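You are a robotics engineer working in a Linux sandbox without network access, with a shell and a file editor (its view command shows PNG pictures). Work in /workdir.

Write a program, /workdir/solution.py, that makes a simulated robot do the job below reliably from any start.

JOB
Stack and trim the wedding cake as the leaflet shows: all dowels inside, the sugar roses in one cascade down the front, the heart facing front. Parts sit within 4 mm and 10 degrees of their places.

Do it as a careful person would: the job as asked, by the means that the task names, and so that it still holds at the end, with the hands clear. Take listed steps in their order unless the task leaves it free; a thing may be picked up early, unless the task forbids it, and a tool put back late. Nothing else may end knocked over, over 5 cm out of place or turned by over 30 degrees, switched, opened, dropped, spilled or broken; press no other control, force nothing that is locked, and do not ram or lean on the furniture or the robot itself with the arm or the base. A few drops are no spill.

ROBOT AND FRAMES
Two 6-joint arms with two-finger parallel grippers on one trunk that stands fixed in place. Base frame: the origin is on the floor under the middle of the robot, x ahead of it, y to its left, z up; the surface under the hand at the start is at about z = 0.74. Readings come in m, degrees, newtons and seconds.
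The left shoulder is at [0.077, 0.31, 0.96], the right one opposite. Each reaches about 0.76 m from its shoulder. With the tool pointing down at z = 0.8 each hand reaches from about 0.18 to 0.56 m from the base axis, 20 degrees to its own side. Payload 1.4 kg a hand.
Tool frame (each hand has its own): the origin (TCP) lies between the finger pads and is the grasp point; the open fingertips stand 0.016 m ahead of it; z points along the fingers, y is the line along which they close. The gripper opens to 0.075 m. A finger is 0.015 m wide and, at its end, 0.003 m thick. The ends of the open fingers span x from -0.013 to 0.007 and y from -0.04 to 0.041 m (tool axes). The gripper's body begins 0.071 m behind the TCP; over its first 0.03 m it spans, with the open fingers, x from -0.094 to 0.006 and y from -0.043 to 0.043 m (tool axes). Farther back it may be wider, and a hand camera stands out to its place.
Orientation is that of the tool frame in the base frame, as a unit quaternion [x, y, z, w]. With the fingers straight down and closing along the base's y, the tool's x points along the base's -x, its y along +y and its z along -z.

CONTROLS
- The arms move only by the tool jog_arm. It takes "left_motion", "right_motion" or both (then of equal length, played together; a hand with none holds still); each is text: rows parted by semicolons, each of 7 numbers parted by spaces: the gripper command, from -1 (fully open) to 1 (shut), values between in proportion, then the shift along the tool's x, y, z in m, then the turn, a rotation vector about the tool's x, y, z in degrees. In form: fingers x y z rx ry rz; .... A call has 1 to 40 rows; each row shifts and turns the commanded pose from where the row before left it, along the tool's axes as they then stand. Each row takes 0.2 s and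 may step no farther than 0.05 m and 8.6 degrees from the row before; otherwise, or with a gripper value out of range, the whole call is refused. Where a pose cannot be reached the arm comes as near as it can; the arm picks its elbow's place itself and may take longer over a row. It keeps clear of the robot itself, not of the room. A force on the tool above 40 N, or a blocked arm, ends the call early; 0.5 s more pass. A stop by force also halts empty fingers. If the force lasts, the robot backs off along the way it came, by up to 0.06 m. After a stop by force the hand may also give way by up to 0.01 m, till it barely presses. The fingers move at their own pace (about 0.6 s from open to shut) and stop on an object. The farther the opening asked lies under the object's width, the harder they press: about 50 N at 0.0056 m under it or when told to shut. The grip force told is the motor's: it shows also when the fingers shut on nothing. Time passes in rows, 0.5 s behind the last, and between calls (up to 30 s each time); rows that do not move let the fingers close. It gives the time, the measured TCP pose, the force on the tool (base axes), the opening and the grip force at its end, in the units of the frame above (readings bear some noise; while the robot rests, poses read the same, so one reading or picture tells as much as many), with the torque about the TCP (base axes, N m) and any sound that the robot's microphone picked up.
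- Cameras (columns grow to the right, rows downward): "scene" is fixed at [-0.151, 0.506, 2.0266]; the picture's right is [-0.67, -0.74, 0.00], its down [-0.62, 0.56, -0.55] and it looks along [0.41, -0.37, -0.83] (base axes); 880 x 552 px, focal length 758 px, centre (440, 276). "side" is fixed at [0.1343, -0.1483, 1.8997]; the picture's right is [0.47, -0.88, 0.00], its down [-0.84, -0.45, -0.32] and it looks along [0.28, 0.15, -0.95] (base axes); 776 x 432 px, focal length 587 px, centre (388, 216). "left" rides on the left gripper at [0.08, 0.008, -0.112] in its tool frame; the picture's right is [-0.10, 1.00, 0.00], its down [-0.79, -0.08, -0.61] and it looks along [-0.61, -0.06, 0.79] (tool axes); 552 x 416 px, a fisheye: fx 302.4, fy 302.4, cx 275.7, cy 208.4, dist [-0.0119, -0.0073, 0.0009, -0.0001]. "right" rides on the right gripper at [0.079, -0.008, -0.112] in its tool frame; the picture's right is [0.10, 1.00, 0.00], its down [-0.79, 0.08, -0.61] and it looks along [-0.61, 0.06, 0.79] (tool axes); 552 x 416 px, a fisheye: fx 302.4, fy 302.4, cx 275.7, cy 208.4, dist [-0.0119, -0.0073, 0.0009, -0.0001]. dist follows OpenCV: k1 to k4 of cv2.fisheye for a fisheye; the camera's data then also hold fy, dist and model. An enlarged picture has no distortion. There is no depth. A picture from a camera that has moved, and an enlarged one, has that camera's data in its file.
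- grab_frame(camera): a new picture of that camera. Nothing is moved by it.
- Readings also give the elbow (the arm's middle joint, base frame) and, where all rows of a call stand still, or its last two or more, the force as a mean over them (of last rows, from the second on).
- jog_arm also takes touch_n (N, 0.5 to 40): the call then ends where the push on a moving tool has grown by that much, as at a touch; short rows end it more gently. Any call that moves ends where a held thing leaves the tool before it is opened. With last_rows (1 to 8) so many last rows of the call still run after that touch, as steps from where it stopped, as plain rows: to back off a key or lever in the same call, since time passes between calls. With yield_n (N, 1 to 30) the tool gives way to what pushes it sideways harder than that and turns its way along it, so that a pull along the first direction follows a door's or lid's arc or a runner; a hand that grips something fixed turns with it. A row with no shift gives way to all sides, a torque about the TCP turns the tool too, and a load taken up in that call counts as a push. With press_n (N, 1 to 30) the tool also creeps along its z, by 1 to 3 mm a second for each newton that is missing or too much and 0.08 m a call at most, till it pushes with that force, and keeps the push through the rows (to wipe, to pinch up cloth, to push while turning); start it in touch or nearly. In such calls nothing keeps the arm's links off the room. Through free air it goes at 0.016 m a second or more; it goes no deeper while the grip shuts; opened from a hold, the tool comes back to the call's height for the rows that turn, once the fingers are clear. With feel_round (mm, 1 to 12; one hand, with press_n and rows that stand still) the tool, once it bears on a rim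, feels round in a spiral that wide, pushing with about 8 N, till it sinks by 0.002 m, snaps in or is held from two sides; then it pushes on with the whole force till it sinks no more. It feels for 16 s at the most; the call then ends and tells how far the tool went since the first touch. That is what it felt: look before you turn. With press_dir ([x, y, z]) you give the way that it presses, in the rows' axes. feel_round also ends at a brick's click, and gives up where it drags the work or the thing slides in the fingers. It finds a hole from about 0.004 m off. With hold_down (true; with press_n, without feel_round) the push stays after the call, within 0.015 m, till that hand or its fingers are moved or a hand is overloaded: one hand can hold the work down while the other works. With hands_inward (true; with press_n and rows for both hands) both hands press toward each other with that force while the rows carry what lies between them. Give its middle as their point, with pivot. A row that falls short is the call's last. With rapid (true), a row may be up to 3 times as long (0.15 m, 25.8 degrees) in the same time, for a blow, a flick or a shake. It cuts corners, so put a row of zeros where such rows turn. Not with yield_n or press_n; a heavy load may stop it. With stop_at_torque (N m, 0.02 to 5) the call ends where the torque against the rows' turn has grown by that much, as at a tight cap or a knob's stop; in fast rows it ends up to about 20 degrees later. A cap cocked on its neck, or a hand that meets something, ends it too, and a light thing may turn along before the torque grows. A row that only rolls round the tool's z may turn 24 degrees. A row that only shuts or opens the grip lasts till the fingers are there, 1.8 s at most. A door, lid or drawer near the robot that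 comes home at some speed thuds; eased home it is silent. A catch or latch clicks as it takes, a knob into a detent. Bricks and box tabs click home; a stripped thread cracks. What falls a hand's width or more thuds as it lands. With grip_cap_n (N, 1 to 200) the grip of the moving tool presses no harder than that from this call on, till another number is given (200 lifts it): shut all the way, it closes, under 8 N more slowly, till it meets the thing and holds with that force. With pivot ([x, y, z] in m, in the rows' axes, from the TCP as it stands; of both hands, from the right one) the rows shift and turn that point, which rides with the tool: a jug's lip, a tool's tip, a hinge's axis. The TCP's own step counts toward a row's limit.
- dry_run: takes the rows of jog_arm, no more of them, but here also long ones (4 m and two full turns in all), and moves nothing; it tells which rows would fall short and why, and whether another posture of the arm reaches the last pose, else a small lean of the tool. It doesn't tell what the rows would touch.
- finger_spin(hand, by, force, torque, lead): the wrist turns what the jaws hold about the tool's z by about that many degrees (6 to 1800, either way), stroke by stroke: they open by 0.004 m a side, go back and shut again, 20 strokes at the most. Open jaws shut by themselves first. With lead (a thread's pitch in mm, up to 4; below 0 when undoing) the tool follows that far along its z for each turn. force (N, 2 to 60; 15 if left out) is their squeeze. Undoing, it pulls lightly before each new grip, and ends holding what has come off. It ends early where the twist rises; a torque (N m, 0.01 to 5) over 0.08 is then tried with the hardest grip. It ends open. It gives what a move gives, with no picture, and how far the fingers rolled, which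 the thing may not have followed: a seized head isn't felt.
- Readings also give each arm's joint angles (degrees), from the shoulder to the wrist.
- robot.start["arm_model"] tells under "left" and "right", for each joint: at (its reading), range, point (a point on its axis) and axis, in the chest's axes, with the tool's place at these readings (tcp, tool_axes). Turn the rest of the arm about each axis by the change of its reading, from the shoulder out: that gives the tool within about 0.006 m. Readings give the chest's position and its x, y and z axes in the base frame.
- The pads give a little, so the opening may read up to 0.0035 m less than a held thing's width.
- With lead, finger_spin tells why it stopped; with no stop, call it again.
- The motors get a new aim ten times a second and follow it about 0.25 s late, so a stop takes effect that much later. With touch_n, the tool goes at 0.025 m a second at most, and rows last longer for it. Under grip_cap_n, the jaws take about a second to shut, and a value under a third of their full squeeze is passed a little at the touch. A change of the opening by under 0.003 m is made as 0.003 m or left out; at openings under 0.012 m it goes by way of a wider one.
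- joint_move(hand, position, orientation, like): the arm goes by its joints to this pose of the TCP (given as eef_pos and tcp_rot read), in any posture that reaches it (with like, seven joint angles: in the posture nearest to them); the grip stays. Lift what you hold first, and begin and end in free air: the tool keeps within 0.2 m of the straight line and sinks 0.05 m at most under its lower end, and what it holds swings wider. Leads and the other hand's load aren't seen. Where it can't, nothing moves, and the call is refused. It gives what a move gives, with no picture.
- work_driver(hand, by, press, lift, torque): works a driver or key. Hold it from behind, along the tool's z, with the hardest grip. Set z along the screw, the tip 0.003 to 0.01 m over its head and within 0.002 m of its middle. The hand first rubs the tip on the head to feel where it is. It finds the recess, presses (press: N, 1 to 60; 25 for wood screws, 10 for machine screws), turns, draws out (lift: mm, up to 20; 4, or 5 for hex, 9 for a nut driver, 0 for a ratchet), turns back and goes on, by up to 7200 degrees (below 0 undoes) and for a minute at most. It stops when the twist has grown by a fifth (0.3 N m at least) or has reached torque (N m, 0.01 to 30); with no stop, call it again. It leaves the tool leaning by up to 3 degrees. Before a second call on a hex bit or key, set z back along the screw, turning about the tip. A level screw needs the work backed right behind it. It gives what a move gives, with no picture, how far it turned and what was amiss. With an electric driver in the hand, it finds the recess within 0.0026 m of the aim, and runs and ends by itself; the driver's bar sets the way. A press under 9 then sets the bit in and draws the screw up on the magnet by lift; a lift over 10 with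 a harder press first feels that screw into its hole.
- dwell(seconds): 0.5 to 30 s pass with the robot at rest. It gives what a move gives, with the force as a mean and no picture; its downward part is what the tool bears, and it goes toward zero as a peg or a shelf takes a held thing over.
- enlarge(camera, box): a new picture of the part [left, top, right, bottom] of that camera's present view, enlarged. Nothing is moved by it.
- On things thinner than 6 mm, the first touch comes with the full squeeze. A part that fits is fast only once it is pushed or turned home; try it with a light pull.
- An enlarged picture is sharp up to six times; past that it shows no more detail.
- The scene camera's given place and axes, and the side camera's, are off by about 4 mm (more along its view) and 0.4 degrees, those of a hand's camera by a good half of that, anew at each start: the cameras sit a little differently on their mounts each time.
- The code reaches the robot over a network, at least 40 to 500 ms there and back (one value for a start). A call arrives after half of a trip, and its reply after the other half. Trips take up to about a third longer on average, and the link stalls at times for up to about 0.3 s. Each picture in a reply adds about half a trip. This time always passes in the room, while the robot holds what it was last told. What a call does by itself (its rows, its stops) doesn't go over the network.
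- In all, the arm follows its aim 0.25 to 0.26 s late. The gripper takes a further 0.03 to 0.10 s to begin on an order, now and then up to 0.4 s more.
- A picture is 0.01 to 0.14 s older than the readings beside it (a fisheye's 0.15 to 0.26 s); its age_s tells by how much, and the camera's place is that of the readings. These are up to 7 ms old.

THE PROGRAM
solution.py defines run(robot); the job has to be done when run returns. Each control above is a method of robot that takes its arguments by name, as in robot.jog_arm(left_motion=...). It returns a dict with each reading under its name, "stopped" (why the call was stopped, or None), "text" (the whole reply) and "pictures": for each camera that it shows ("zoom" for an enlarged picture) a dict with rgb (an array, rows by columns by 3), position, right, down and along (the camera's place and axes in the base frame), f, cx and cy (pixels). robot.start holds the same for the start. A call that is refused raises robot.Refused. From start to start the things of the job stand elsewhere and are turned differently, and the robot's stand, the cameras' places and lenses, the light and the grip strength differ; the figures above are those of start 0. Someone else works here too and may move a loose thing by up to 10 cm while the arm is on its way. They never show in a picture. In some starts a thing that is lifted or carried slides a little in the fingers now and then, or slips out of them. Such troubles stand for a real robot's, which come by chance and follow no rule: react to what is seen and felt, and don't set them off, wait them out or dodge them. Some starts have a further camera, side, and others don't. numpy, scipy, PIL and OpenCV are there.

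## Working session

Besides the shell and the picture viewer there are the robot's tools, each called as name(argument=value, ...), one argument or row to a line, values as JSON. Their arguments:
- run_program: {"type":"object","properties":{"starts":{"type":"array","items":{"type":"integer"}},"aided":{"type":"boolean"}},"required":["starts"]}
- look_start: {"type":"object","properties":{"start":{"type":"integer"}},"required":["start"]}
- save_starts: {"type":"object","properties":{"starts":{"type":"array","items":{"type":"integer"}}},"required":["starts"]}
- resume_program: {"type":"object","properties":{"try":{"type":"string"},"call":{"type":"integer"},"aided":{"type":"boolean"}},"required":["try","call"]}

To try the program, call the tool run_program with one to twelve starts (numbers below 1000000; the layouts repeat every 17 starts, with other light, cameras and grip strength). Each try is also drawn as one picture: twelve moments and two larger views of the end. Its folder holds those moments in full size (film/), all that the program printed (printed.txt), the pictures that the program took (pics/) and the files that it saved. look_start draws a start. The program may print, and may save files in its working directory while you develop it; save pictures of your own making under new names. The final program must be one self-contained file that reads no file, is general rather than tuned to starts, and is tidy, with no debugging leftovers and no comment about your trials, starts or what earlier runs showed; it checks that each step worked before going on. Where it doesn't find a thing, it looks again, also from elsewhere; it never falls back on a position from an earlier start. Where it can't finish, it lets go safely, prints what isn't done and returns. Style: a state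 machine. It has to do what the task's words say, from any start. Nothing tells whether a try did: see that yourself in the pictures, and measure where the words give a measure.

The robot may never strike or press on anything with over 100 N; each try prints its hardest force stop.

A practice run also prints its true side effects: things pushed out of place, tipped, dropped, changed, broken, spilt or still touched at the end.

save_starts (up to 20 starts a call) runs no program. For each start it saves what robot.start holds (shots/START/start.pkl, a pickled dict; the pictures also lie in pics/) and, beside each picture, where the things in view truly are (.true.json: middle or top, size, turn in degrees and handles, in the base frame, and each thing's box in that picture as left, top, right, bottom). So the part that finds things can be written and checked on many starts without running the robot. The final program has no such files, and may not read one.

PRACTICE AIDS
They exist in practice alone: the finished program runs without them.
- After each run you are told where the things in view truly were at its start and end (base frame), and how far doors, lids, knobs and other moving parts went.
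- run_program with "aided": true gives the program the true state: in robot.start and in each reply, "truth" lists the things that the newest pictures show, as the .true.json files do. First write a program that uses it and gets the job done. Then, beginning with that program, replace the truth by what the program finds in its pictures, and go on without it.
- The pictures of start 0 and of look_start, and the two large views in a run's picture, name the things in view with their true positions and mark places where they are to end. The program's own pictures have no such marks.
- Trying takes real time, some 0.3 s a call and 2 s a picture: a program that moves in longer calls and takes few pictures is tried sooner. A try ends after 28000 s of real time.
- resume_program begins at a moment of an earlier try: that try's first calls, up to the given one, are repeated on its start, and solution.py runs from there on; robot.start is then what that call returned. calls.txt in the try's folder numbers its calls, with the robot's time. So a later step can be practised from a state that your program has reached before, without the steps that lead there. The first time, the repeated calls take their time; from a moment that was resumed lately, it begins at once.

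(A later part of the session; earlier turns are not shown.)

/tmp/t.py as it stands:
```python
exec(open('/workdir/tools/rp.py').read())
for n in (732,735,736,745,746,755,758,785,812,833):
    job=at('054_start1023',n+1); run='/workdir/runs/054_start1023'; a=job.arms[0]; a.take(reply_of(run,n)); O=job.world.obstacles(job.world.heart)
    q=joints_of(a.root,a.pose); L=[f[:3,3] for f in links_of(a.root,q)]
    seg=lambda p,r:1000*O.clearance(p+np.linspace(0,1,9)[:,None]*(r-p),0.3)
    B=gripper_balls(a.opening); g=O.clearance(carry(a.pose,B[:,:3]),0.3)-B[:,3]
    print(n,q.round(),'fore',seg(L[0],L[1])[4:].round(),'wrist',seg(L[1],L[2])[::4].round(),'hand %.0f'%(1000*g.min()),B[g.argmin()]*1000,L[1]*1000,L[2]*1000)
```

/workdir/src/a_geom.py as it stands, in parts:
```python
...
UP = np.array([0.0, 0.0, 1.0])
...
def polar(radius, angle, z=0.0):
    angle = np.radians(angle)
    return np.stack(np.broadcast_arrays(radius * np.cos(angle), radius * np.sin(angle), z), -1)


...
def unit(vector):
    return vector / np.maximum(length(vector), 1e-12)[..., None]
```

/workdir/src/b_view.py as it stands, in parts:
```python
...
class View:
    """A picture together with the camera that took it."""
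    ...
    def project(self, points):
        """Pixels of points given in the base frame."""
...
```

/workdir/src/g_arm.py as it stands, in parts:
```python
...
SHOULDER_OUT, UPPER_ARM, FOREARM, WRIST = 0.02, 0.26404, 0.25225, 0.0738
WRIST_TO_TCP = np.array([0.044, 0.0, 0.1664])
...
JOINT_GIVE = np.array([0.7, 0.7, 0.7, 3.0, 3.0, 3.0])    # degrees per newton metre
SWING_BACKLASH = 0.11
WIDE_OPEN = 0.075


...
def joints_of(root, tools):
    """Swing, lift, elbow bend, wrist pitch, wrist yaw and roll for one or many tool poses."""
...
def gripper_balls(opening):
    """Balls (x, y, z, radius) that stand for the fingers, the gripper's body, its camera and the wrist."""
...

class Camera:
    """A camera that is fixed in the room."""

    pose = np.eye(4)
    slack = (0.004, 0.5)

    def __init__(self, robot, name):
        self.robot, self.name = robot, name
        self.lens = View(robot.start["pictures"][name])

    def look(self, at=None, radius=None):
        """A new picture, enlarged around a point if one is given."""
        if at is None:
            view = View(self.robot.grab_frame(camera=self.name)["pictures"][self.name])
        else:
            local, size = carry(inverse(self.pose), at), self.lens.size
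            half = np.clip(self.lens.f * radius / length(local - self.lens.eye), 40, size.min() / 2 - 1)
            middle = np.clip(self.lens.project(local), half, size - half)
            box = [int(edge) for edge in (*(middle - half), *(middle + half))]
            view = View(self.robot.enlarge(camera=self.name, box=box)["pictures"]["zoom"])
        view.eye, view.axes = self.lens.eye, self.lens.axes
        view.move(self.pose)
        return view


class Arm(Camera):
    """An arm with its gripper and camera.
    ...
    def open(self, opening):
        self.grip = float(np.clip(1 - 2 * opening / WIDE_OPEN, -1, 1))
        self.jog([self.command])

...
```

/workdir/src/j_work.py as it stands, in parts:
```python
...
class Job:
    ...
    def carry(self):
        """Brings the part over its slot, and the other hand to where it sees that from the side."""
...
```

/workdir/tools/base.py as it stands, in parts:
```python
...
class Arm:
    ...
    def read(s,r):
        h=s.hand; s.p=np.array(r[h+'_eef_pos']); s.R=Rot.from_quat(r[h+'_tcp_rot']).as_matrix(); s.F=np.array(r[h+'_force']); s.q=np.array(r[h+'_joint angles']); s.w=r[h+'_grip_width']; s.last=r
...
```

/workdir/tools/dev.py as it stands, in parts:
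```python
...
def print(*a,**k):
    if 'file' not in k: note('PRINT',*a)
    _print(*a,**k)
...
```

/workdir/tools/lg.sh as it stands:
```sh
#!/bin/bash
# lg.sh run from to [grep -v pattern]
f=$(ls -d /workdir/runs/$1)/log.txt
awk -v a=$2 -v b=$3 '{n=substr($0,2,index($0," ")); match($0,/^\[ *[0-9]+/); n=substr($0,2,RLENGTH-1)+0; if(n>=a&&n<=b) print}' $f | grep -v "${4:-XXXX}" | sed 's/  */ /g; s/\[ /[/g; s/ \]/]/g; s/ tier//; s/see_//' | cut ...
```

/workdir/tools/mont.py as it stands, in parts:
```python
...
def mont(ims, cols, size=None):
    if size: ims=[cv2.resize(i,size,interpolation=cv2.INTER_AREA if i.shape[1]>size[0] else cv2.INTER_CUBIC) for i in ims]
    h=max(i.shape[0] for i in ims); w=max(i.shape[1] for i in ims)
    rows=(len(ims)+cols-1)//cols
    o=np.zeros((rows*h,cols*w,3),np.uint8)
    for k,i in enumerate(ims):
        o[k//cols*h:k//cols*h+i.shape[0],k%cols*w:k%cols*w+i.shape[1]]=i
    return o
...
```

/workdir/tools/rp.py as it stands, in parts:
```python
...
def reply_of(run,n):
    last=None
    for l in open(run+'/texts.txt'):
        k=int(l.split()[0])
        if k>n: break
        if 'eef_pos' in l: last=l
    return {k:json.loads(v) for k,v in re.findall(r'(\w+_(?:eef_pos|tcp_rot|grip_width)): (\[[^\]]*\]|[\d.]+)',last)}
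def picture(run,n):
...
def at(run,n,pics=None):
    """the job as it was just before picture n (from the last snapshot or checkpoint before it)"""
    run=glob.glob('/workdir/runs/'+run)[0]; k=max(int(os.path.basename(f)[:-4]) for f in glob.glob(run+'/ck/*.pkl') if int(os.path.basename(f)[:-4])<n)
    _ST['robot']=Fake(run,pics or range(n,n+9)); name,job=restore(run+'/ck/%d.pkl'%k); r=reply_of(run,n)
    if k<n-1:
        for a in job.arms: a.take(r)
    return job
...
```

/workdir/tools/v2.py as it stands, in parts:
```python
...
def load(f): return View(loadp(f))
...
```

View /workdir/my/m1.png

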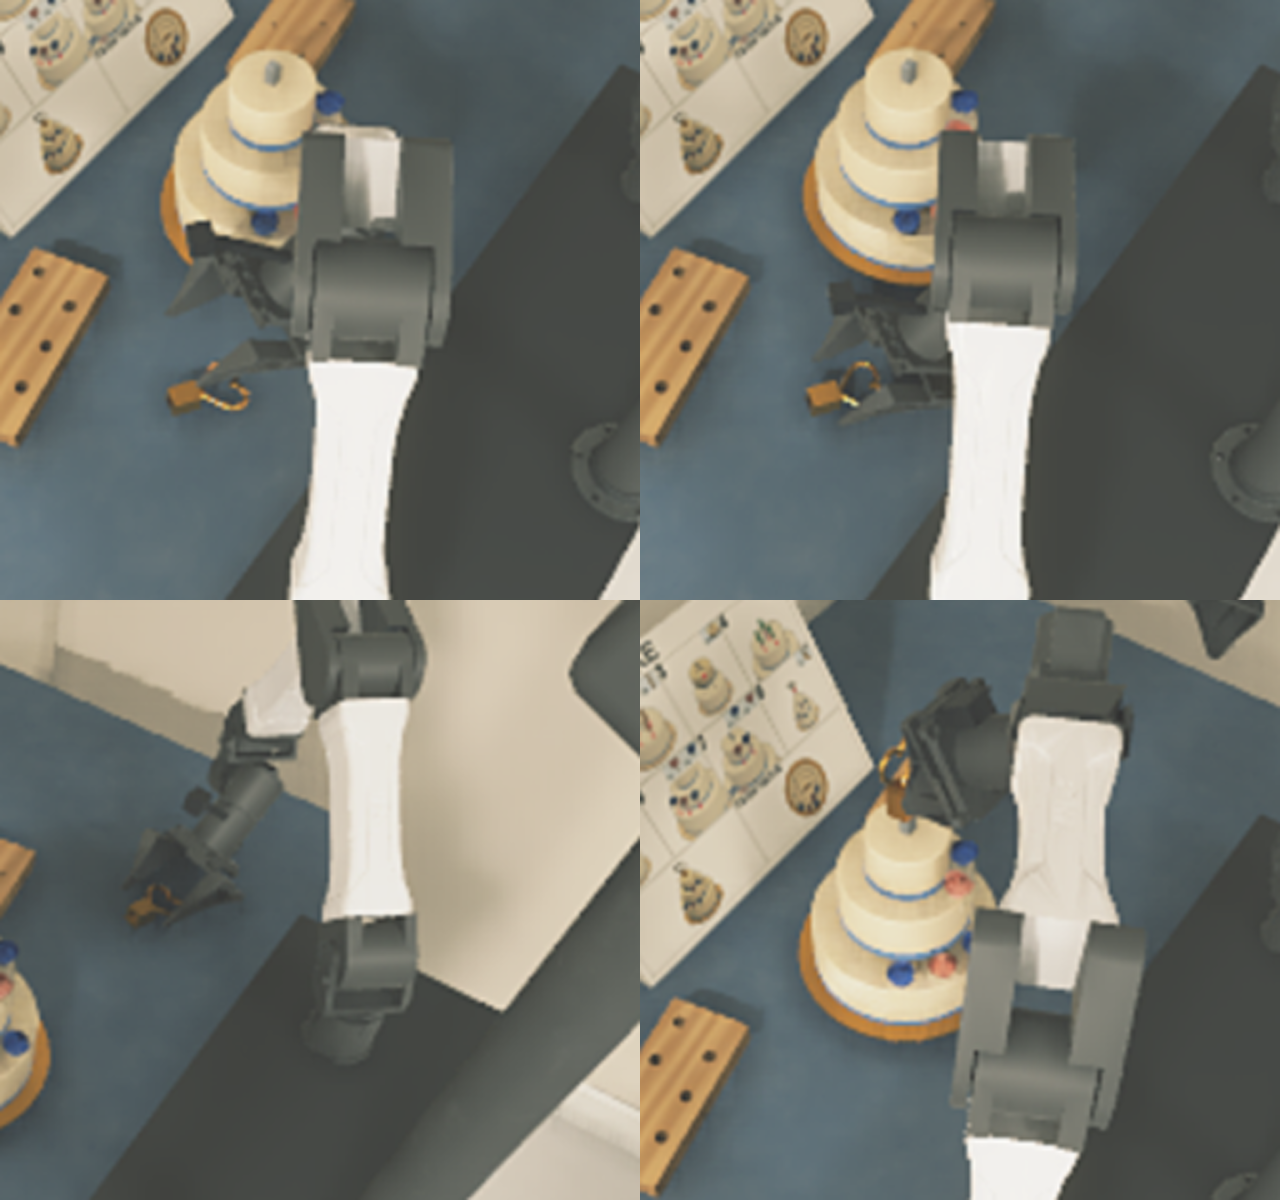

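```bash
cd /workdir && sed -i 's/(?:eef_pos|tcp_rot|grip_width)/(?:eef_pos|tcp_rot|grip_width|finger_force)/' tools/rp.py && python /tmp/t.py; cat x/body.py | head -40
```

```text
732 [-58.  34.  89.  79.  36.  55.] fore [234. 231. 201. 172. 143.] wrist [143. 140. 127.] hand 47 [-93.   48.5 -58.    0. ] [ 258.4  -22.5 1042.3] [244.    0.9 973.8]
735 [-59.  44.  91.  63.  38.  56.] fore [214. 192. 167. 139. 113.] wrist [113.  91.  85.] hand 28 [-78.  32. -80.  18.] [256.  -28.1 972.3] [244.5  -8.7 902.1]
736 [-60.  47.  90.  61.  39.  56.] fore [200. 177. 153. 130. 105.] wrist [105.  89.  84.] hand 25 [ -44.    0. -220.   52.] [254.3 -31.8 953.9] [242.6 -11.8 883.8]
745 [-58.  42.  91.  66.  36.  58.] fore [224. 201. 173. 144. 115.] wrist [115. 103.  90.] hand 34 [-78.  32. -80.  18.] [261.6 -23.8 985. ] [248.8  -3.3 915.3]
746 [-60.  46.  91.  56.  35.  58.] fore [206. 183. 160. 135. 109.] wrist [109.  91.  82.] hand 15 [-93.  47. -58.   0.] [253.9 -30.8 961.9] [246.2 -17.6 889.7]
755 [-58.  42.  90.  66.  35.  58.] fore [223. 199. 172. 142. 114.] wrist [114. 103.  91.] hand 31 [-78.  32. -80.  18.] [262.3 -25.5 984.8] [249.8  -5.5 914.9]
758 [-59.  48.  90.  54.  35.  58.] fore [198. 175. 152. 126. 101.] wrist [101.  83.  73.] hand 8 [-93.  47. -58.   0.] [259.4 -31.2 952.5] [252.2 -19.2 880.1]
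785 [-58.  50.  90.  61.  36.  59.] fore [186. 162. 138. 113.  95.] wrist [95. 81. 83.] hand 19 [ -44.    0. -220.   52.] [262.2 -25.1 936.1] [248.4  -2.9 867.1]
812 [-58.  50.  90.  61.  35.  59.] fore [186. 162. 138. 114.  93.] wrist [93. 79. 81.] hand 21 [ -44.    0. -220.   52.] [263.4 -26.8 937. ] [249.7  -4.8 867.9]
833 [-58.  49.  90.  60.  35.  59.] fore [190. 166. 143. 119.  96.] wrist [96. 82. 81.] hand 21 [ -44.    0. -220.   52.] [263.5 -24.9 941.6] [250.6  -4.3 872. ]
def experiment(job,R):
    import re
    arm=job.arms[1]; out=[]
    for lean in (16,32,48):
      for heading in (-30,10,50,90):
        for y in (-0.45,-0.32,-0.18,0.0):
          for z in (0.78,0.86,0.94,1.02):
            poses=[hand_pose([x,y,z],heading,lean) for x in np.arange(0.44,0.44-39*0.008+1e-6,-0.008)][:39]
            ok=np.isfinite(strain(arm,np.array(poses)))
            if not ok.any(): continue
            poses=poses[ok.argmax():]
            t=R.dry_run(**arm.rows([hand_pose([0.36,-0.4,1.0],25,15)]+poses))['text']
            out.append((lean,heading,y,z,poses,t))
    pickle.dump((arm.root,arm.lens.eye,out),open('body.pkl','wb'))
```

```bash
cd /workdir && W=150 tools/lg.sh 054_start1023 830 1048 | grep -E "locate.*large|plan|together q|go .* err" | awk '/ go /{ if ($0 !~ /err \[-?[0-4]\.[0-9]? -?[0-4]\.[0-9]? -?[0-4]\.[0-9]?\]/) print; next} {print}' | cut -c1-130 | head -60; python tools/ovm.py -3 500 '054_start1023:735,745,755,836,840,915'
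```

```text
[835 1340] go left 6 [387. -99.6 1043.8] [-0.2 59.8] err [-2.1 -3.2 -6.6] 1.5 w 21.5
[836 1340] locate left large q 0.80 [14.2 -23. 0.1] [-1.3 -2.1 -0.3] at [404.5 -99.5 850.] 0.1 corr [-0.7 10.7 -3.3] [0.1 1.8 5.5]
[840 1346] locate right large q 0.86 [-2.9 -2.1 -18.4] [-0.8 1. 0.1] at [404.5 -99.5 850.] 0.1 corr [-5.1 0.5 11.8] [-0.8 -1.4 1.4
[842 1346] together q [80 88 81 80] sq [100. 100.] off [-24. 0.2 24.9] lean 63.2 H [-0. 0.1 0.7]
[845 1350] together q [84 89 80 75] sq [100. 100.] off [-24.4 0.1 24.9] lean 63.1 H [0.2 0. 0.]
[848 1353] together q [95 96 82 83] sq [100. 100.] off [-24.2 -0. 24.9] lean 63.2 H [-0.2 0. 0.5]
[849 1356] go left 1 [380.3 -99.2 1009.] [-0.4 63.] err [-0.1 0.5 -5.] 0.5 w 21.5 F [-1.6 0.7 0.5]
[851 1356] together q [75 91 78 75] sq [100. 100.] off [-24.2 -0.1 24.9] lean 63.3 H [-0. -0.1 0.2]
[859 1377] locate right large q 0.78 [-2.4 -0.9 1.5] [0. 0.6 -0.2] at [404.5 -99.5 850.] 0.1 corr [-5.9 1. 10.4] [-0.6 -1.3 0.9]
[871 1401] go right 6 [495.5 -498.8 787.4] [-15.5 47.9] err [0.2 -0.8 5.3] 0.9 w 21.8
[872 1403] go right 1 [495.5 -498.8 768.4] [-15.5 47.9] err [4.1 -2.8 8.4] 1.4 w 21.8 F [-3.5 0. 3.2]
[886 1428] plan heart False right 2.8 [-102.4 12.] 0
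[902 1483] plan heart True right 6.8 [-105.1 -44.] 0
[915 1520] locate right large q 0.84 [-0.1 -2.2 -5.8] [0.1 0.7 0.1] at [404.5 -99.5 850.] 0.1 corr [-5.4 3.8 6.4] [-2. 1.2 1.6]
[919 1526] locate left large q 0.78 [19.8 8.2 -9.2] [1.3 -4. -0.1] at [404.5 -99.5 850.] 0.1 corr [-2.2 6.5 4.6] [1.7 1.3 1.7]
[921 1526] together q [74 90 80 82] sq [100. 100.] off [-16.4 -0. 29.] lean 56.1 H [-0.2 0.1 -0.]
[924 1529] together q [75 91 81 84] sq [100. 100.] off [-16.9 0. 29.] lean 56.3 H [0.2 -0.1 -0.1]
[925 1532] go right 1 [387.7 -99.6 1025.1] [0.6 56.] err [0.4 1.2 -7.5] 1.3 w 21.5
[927 1532] together q [76 93 82 82] sq [100. 100.] off [-16.9 0. 29.] lean 56.3 H [-0.1 -0.2 -0.]
[930 1534] together q [66 89 80 82] sq [100. 100.] off [-17. 0.1 29.] lean 56.3 H [0. 0.1 0.1]
[938 1554] locate right large q 0.61 [0.4 8.7 -13.1] [-0.1 -0.4 0.9] at [404.5 -99.5 850.] 0.1 corr [-4.8 -5.3 19.3] [-1.5 1. 2.4]
[951 1584] go right 1 [446.2 -499.7 771.9] [-5.4 47.6] err [5. -3.5 7.3] 1.5 w 21.8 F [-3.4 1.7 3.4]
[963 1609] plan heart False right 0.8 [-80.3 26.] 0
[975 1650] go right 6 [328.2 136.8 785.6] [59.6 25.6] err [122.4 -602.6 147.6] 140.8 w 0.0
[981 1657] plan heart False right 1.7 [-24.1 6.] 0
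[994 1702] go right 1 [403.8 -465. 782.7] [-24.9 5.8] err [-3.8 1.8 -5.6] 0.8 w 21.5 F [0.7 -0.3 -3.]
[999 1714] plan heart True right 8.2 [59.5 -40.] 0
[1012 1747] locate right large q 0.84 [16.8 -10.3 -10.2] [0.7 -2.8 -0.9] at [404.5 -99.5 850.] 0.1 corr [-5.6 3.6 6.1] [-1.2 0.6 2
[1016 1752] locate left large q 0.78 [1. -1.9 3.7] [-0.5 -0. 0.4] at [404.5 -99.5 850.] 0.1 corr [-6.3 5.6 2.4] [0.9 1.4 0.9]
[1018 1752] together q [84 93 85 82] sq [100. 100.] off [-15.8 -0. 27.8] lean 60.1 H [0. 0.4 0.6]
[1021 1756] together q [73 94 84 80] sq [100. 100.] off [-15.9 -0. 27.9] lean 60.0 H [-0.2 0.1 0.2]
[1024 1758] together q [83 95 82 86] sq [100. 100.] off [-15.8 -0. 27.9] lean 59.8 H [-0. -0. -0.1]
[1027 1761] together q [82 95 77 88] sq [100. 100.] off [-15.8 0. 27.9] lean 59.8 H [0. -0. -0.2]
[1030 1763] together q [90 97 78 81] sq [100. 100.] off [-15.8 0. 27.9] lean 59.7 H [0.1 -0. -0.2]
[1033 1765] together q [89 94 81 86] sq [100. 100.] off [-15.8 0. 27.9] lean 59.8 H [-0.1 -0. 0.2]
[1036 1768] together q [85 96 83 86] sq [100. 100.] off [-15.7 -0. 27.9] lean 59.8 H [-0. -0. 0.1]
[1039 1770] together q [82 91 81 82] sq [100. 100.] off [-15.9 -0. 27.9] lean 59.9 H [0. -0.1 0.2]
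[1048 1791] locate TROUBLE the large is not in sight q 0.78 [0.4 -0.5 -0.9] [-0. -0. -0.1]
```

View /workdir/my/m1.png

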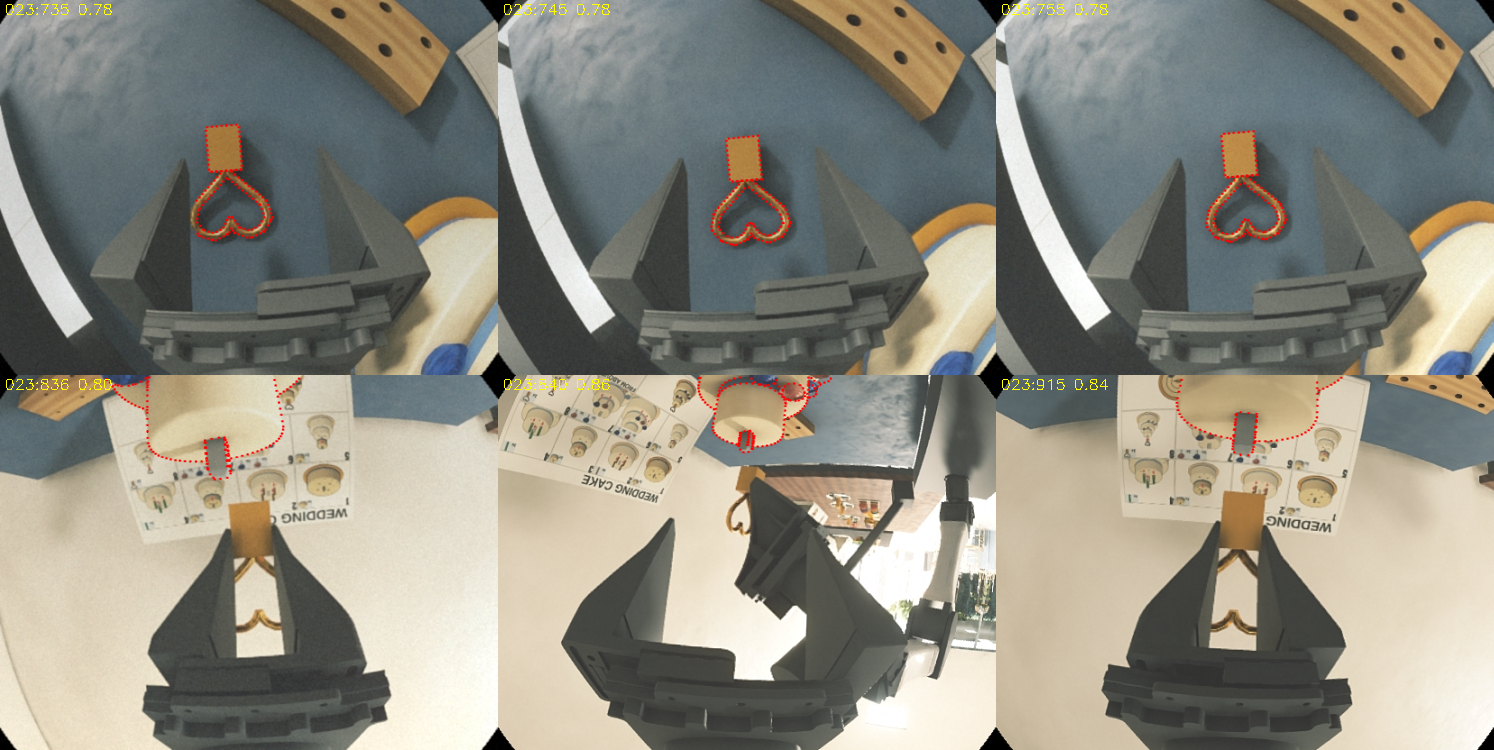

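```bash
cd /workdir && python - <<'EOF'
import sys; sys.path.insert(0,'tools'); from ed import *
G='src/g_arm.py'
sub(G,'''class Camera:''','''def link_balls(root, tools):
    """For each tool pose, the middles of balls that stand for the motor that juts out of the wrist, and for the forearm."""
    swing, lift, bend, pitch = np.moveaxis(joints_of(root, tools)[..., :4], -1, 0)

    def way(slope):
        return polar(np.sin(np.radians(slope)), swing, np.cos(np.radians(slope)))

    wrist = tools[..., :3, 3] - tools[..., :3, :3] @ WRIST_TO_TCP
    forearm = [wrist - WRIST * way(lift + bend + pitch) - back * way(lift + bend) for back in (0, 0.06, 0.12)]
    return np.stack([wrist + 0.062 * way(lift + bend + pitch - 90), *forearm], -2)


class Camera:''')
sub(G,"SWING_BACKLASH = 0.11\n","SWING_BACKLASH = 0.11\nLINK_RADIUS = 0.045\n")
EOF
cat > /tmp/t.py <<'EOF'
exec(open('/workdir/tools/rp.py').read())
ims=[]
def show(view,arms):
    im=view.colours[:,:,::-1].clip(0,255).astype(np.uint8).copy(); k=2; im=cv2.resize(im,None,fx=k,fy=k,interpolation=cv2.INTER_CUBIC)
    for a in arms:
        B=gripper_balls(a.opening); B=B[B[:,3]>0.03]
        for c,r,col in [(c,LINK_RADIUS,(0,0,255)) for c in link_balls(a.root,a.pose)]+[(carry(a.pose,b[:3]),b[3],(0,200,0)) for b in B]:
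            if (c-view.eye)@view.axes[2]<0.1: continue
            s=unit(c-view.eye); u=unit(np.cross(s,UP)); t=np.linspace(0,6.3,40)[:,None]
            cv2.polylines(im,[(view.project(c+r*(np.cos(t)*u+np.sin(t)*np.cross(s,u)))*k).astype(np.int32)],True,col,1,cv2.LINE_AA)
    return im
R=types.SimpleNamespace(start=pickle.load(open('/workdir/shots/0/start.pkl','rb'))); A=[Arm(R,'left'),Arm(R,'right')]
im=show(View(R.start['pictures']['scene']),A); ims+= [im[0:500,1100:1700], im[604:1104,150:750]]
for r,n,i in (('054_start1023',840,1),('054_start1023',919,0),('050_start1023',489,0),('050_start1023',635,0)):
    job=at(r,n); a=job.arms[i]
    try: v=a.look()
    except Exception as e: print(r,n,e); continue
    ims.append(cv2.resize(show(v,[job.arms[1-i]])[::-1,::-1],(600,500)))
cv2.imwrite('/workdir/my/m1.png',mont(ims,3))
EOF
python /tmp/t.py
```

```text
(no output)
```

View /workdir/my/m1.png

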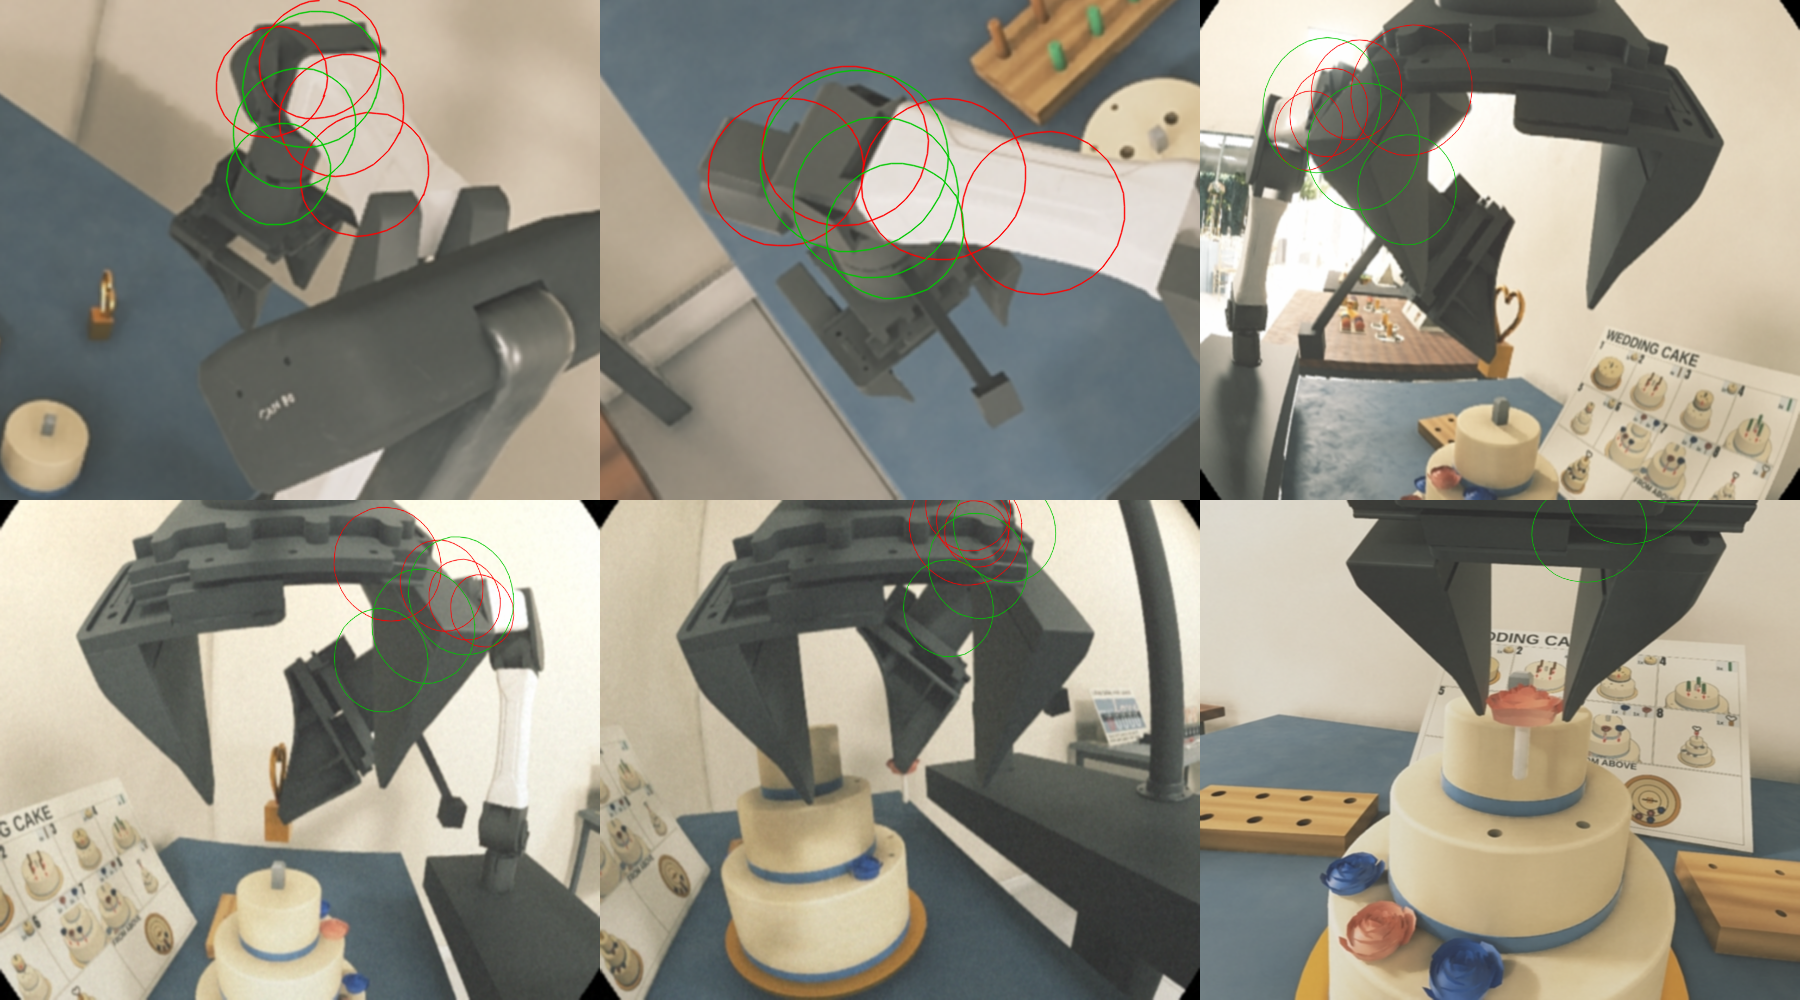

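```bash
cd /workdir && ls && wc -l src/*.py && cat build.sh && cat src/h_plan.py
```

```text
build.sh
my
pics
resume.txt
runs
shots
solution.py
src
src_old
start0
tools
x
   82 src/a_geom.py
   78 src/b_view.py
  104 src/c_model.py
  265 src/d_things.py
  117 src/e_fit.py
   80 src/f_find.py
  274 src/g_arm.py
  176 src/h_plan.py
  208 src/i_see.py
  354 src/j_work.py
 1738 total
#!/bin/bash
# build.sh [final] : assemble solution.py
cd /workdir
if [ "$1" = final ]; then cat src/*.py > solution.py; else cat src/*.py $1 tools/dev.py > solution.py; fi
python -c "compile(open('/workdir/solution.py').read(),'s','exec')"
# ----------------------------------------------------------------------------------------------
# Planning: how to hold a part, and which way to go
# ----------------------------------------------------------------------------------------------
def gaps(obstacles, tools, balls, far=0.1):
    """For each tool pose, the least distance of the balls from the obstacles and the table."""
    centres = np.einsum("...ij,nj->...ni", tools[..., :3, :3], balls[:, :3]) + tools[..., None, :3, 3]
    return (np.minimum(obstacles.clearance(centres, far), centres[..., 2] - TABLE) - balls[:, 3]).min(-1)


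def eyes_of(arm, tools):
    return tools[..., :3, :3] @ arm.lens.eye + tools[..., :3, 3]


def strain(arm, tools):
    """A cost for each tool pose that grows as the joints near their limits, or the arm its full stretch."""
    joints = joints_of(arm.root, tools)
    room = np.minimum(np.minimum(joints - JOINT_LOW, JOINT_HIGH - joints).min(-1), 1 + joints[..., 2] ** 2 / 130)
    return np.where(room > 3, 4 * ramp(room, 28, 0) ** 2 + (abs(joints[..., 5]) / 100) ** 2, np.inf)


def pose_costs(arm, obstacles, tools, opening):
    """Strain and nearness to the obstacles, for tool poses whose last axis runs along one short move."""
    cost = strain(arm, tools).max(-1)
    possible = np.isfinite(cost)
    gap = gaps(obstacles, tools[possible], gripper_balls(opening)).min(-1, initial=1)
    cost[possible] += np.where(gap > 0.002, 4 * ramp(gap, 0.016, 0) ** 2, np.inf)
    return cost


def shade(obstacles, point, eyes):
    """From 0 to 1: how much the obstacles stand between each eye and a point on a surface."""
    sight = point + unit(eyes - point)[..., None, :] * np.arange(0.024, 0.14, 0.005)[:, None]
    return ramp(obstacles.clearance(sight).min(-1), 0.005, 0)


Plan = namedtuple("Plan", "cost arm part hold slot grasp spin")


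def placing_costs(world, arm, part, hold, slot, grasps):
    """For each of the tool's poses relative to the part, the cost of setting the part into the slot."""
    obstacles = world.obstacles(part)
    tools = np.stack([raised(slot.pose @ grasps, height) for height in (slot.let_go, slot.depth, slot.depth + 0.01)], -3)
    cost = pose_costs(arm, obstacles, tools, hold.width + 0.01)
    if slot.is_hole:
        cost += 3 * shade(obstacles, slot.mouth, eyes_of(arm, tools[..., 1, :, :]))
    return cost + world.whim(cost.shape)


def plan_spin(world, arm, part, hold, slot, spin):
    """For a part that is already held, the turn about its own axis with which it lands best."""
    spins = spin + np.arange(0, 360, part.period)
    grasps = np.array([upright((0, 0, 0), spin) @ inverse(part.offset) for spin in spins])
    return spins[placing_costs(world, arm, part, hold, slot, grasps).argmin()]


def plan_move(world, arm, part, hold, slot):
    """The best grasp of this kind for this arm, and the turn about its own axis with which the part lands in the slot."""
    headings, leans = np.array(hold.headings), np.array(hold.leans)
    grasps = np.array([[hand_pose(polar(-hold.short, heading, hold.height), heading, lean) for heading in headings] for lean in leans])
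    tools = np.stack([raised(part.pose @ grasps, height) for height in (0, 0.03)], -3)
    pick = pose_costs(arm, world.obstacles(part), tools, hold.opening) + world.whim(grasps.shape[:2]) + hold.cost
    place = placing_costs(world, arm, part, hold, slot, grasps) + ((leans[:, None] - hold.lean) / 18) ** 2
    if slot.host is not None:
        place += 8 * ramp(leans, 52, 68)[:, None]    # the hand's camera would not see the cake
    spins = headings - headings[:, None]
    total = np.where(spins % part.period == 0, pick[:, :, None] + place[:, None], np.inf)
    lean, start, end = np.unravel_index(total.argmin(), total.shape)
    return Plan(total.min(), arm, part, hold, slot, grasps[lean, start], spins[start, end])


def best_move(world, arms, parts, slot):
    plans = [plan_move(world, arm, part, hold, slot) for arm in arms for part in parts
             for hold in part.holds + part.turning_holds * (slot.host is None)]
    return min(plans, key=lambda plan: plan.cost)


def free_spots(world, part):
    """Poses on the table for the part, standing or lying as it does now, place by place, the nearest first."""
    fall = part.fall_at(part.pose)
    grid = np.array([(x, y, TABLE + 0.015) for x in np.arange(0.26, 0.69, 0.07) for y in np.arange(-0.42, 0.43, 0.07)])
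    grid = grid[world.obstacles(part).clearance(grid, 0.2) > (part.height if tilt_of(fall) else max(part.radius, 0.015)) + 0.045]
    for x, y, _ in [(part.pose @ inverse(fall))[:3, 3]] * (part.carrier is None and not tilt_of(fall)) + list(grid[np.argsort(length(grid - part.place))]):
        yield [Slot(part.name, None, pose([x, y, TABLE + part.rise]) @ stance) for stance in part.stances(fall)]


def plan_detour(world, arms, part, slot, stops, limit):
    """The first leg of a way by a stop from which the part can be taken up better, or None.

    stops: groups of slots, the most welcome first. The search ends when a way costs less than half the limit.
    """
    home, best = (part.offset, part.carrier), None
    for extra, group in enumerate(stops):
        for stop in group:
            part.put(stop.seat, stop.host)
            onward = best_move(world, arms, [part], slot).cost + 0.12 * extra
            part.put(*home)
            if onward < limit:
                first = best_move(world, arms, [part], stop)
                if onward + first.cost < limit:
                    best, limit = first, onward + first.cost
        if best is not None and limit < 1 + 0.2 * extra:
            break
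    return best


def plan_posts(world, arm, slot, holder, tool):
    """Poses, the best first, from which this arm's camera sees the slot from the side while the other hand works there."""
    options = [(heading, distance, *slant) for heading in ANY_HEADING for distance in (0.24, 0.27, 0.3, 0.33, 0.36, 0.4)
               for slant in ((35, 32), (45, 23), (52, 20))]
    headings, distances, leans, slopes = np.array(options).T
    eyes = slot.mouth + polar(-distances, headings, distances * np.tan(np.radians(slopes)))
    tools = np.array([hand_pose(eye, heading, lean) @ pose(-arm.lens.eye) for eye, heading, lean in zip(eyes, headings, leans)])
    heading, obstacles, balls = heading_and_lean(tool)[0], world.obstacles(), gripper_balls(WIDE_OPEN)
    aside = wrap(heading - headings) * np.sign(arm.root[1])
    cost = strain(arm, tools) + ((aside - 85) / 25) ** 2 + 8 * abs(distances - 0.3) + ((leans - 43) / 12) ** 2 + world.whim(len(tools))
    tools, eyes, cost = (values[cost < 15] for values in (tools, eyes, cost))
    hand = holder.bulk() + holder.bulk(tool) + holder.bulk(pose(polar(-0.05, heading, 0.04)) @ tool)
    cost += 8 * shade(obstacles, slot.mouth + 0.002 * UP, eyes) + 20 * ramp(gaps(obstacles, tools, balls), 0.045, 0.01)
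    cost += 8 * ramp(gaps(hand, tools, balls, 0.14), 0.07, 0.0)
    note('post', np.sort(cost)[:4], np.array(heading_and_lean(tools[cost.argmin()])))
    return tools[np.argsort(cost)[:15]]


def within_reach(arm, tool):
    """The tool pose, drawn in toward the shoulder as far as the arm needs."""
    inward = unit((arm.root - tool[:3, 3]) * [1, 1, 0])
    options = np.array([pose(distance * inward) @ tool for distance in np.arange(0, 0.25, 0.01)])
    return options[np.argmax(joints_of(arm.root, options)[:, 2] > 38)]


def plan_standoff(arm, goal, obstacles, target):
    """A pose near the goal with the target in view, and with room for the error of an arm that has not yet seen where it is."""
    shifts = np.array([polar(aside, heading, up) for aside in (0, 0.02, 0.04, 0.07) for heading in range(0, 360, 45) for up in (0, 0.02, 0.04)])
    tools = np.array([pose(shift) @ goal for shift in shifts])
    off_centre = np.degrees(np.arccos(unit(target - eyes_of(arm, tools)) @ goal[:3, :3] @ arm.lens.axes[2]))
    cost = np.minimum(strain(arm, tools), 20) / 2 + 10 * ramp(gaps(obstacles, tools, arm.balls()), 0.026, 0) + 25 * length(shifts)
    return tools[np.argmin(cost + 6 * ramp(off_centre, 29, 44))]


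def plan_retreat(arm, obstacles):
    """A short straight way out from between the things, within the plane of the fingers."""
    heading = heading_and_lean(arm.pose)[0]
    ways = [(polar(-np.cos(slope), heading, np.sin(slope)), lean) for lean in (0, 10, -10) for slope in np.radians([60, 90, 35, 10])]
    tools = np.array([[pose(0.06 * share * way) @ arm.pose @ pose(axes=turned([0, -share * lean, 0])) for share in (1 / 3, 2 / 3, 1)]
                      for way, lean in ways])
    cost = np.minimum(strain(arm, tools[:, -1]), 20) + 5 * ramp(gaps(obstacles, tools, arm.balls()), 0.02, -0.005).sum(1)
    return tools[np.argmin(cost + [abs(lean) / 10 for _, lean in ways]), -1]


def plan_route(arm, goal, obstacles, lowest=0.0):
    """Via poses that bring the hand and what it holds to the goal with the most room for the least detour."""
    start, balls = arm.pose, arm.balls()
    ends = gaps(obstacles, np.array([start, goal]), balls)
    angles = np.array([heading_and_lean(start), heading_and_lean(goal)])
    routes = [[goal]] if abs(angles[1, 0] - angles[0, 0]) < 90 and not lowest else []
    for height in max(start[2, 3], goal[2, 3], lowest) + np.array([0, 0.03, 0.06, 0.1, 0.14, 0.19, 0.25]):
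        for bulge in (0, 0.08):
            vias = []
            for share in np.linspace(0, 1, 5):
                place = start[:3, 3] + share * (goal[:3, 3] - start[:3, 3])
                place = [place[0] - bulge * (0 < share < 1), place[1], height]
                vias.append(within_reach(arm, hand_pose(place, *(angles[0] + share * (angles[1] - angles[0])))))
            routes.append([*vias, goal])

    def cost(route):
        path = np.array([step for a, b in zip([start, *route], route) for step in between(a, b, 0.015, 5)])
        away = [length(path[:, :3, 3] - end[:3, 3]) for end in (start, goal)]
        wanted = np.minimum(0.04, np.minimum(ends[0] + 0.4 * away[0], ends[1] + 0.4 * away[1]) - 0.002)
        joints = joints_of(arm.root, path)
        beyond = np.maximum(JOINT_LOW + 3 - joints, joints - JOINT_HIGH + 3).clip(0).max()
        lack = (wanted - gaps(obstacles, path, balls)).clip(0).max()
        return 60 * lack + 0.1 * beyond + length(np.diff(path[:, :3, 3], axis=0)).sum()

    return min(routes, key=cost)
```

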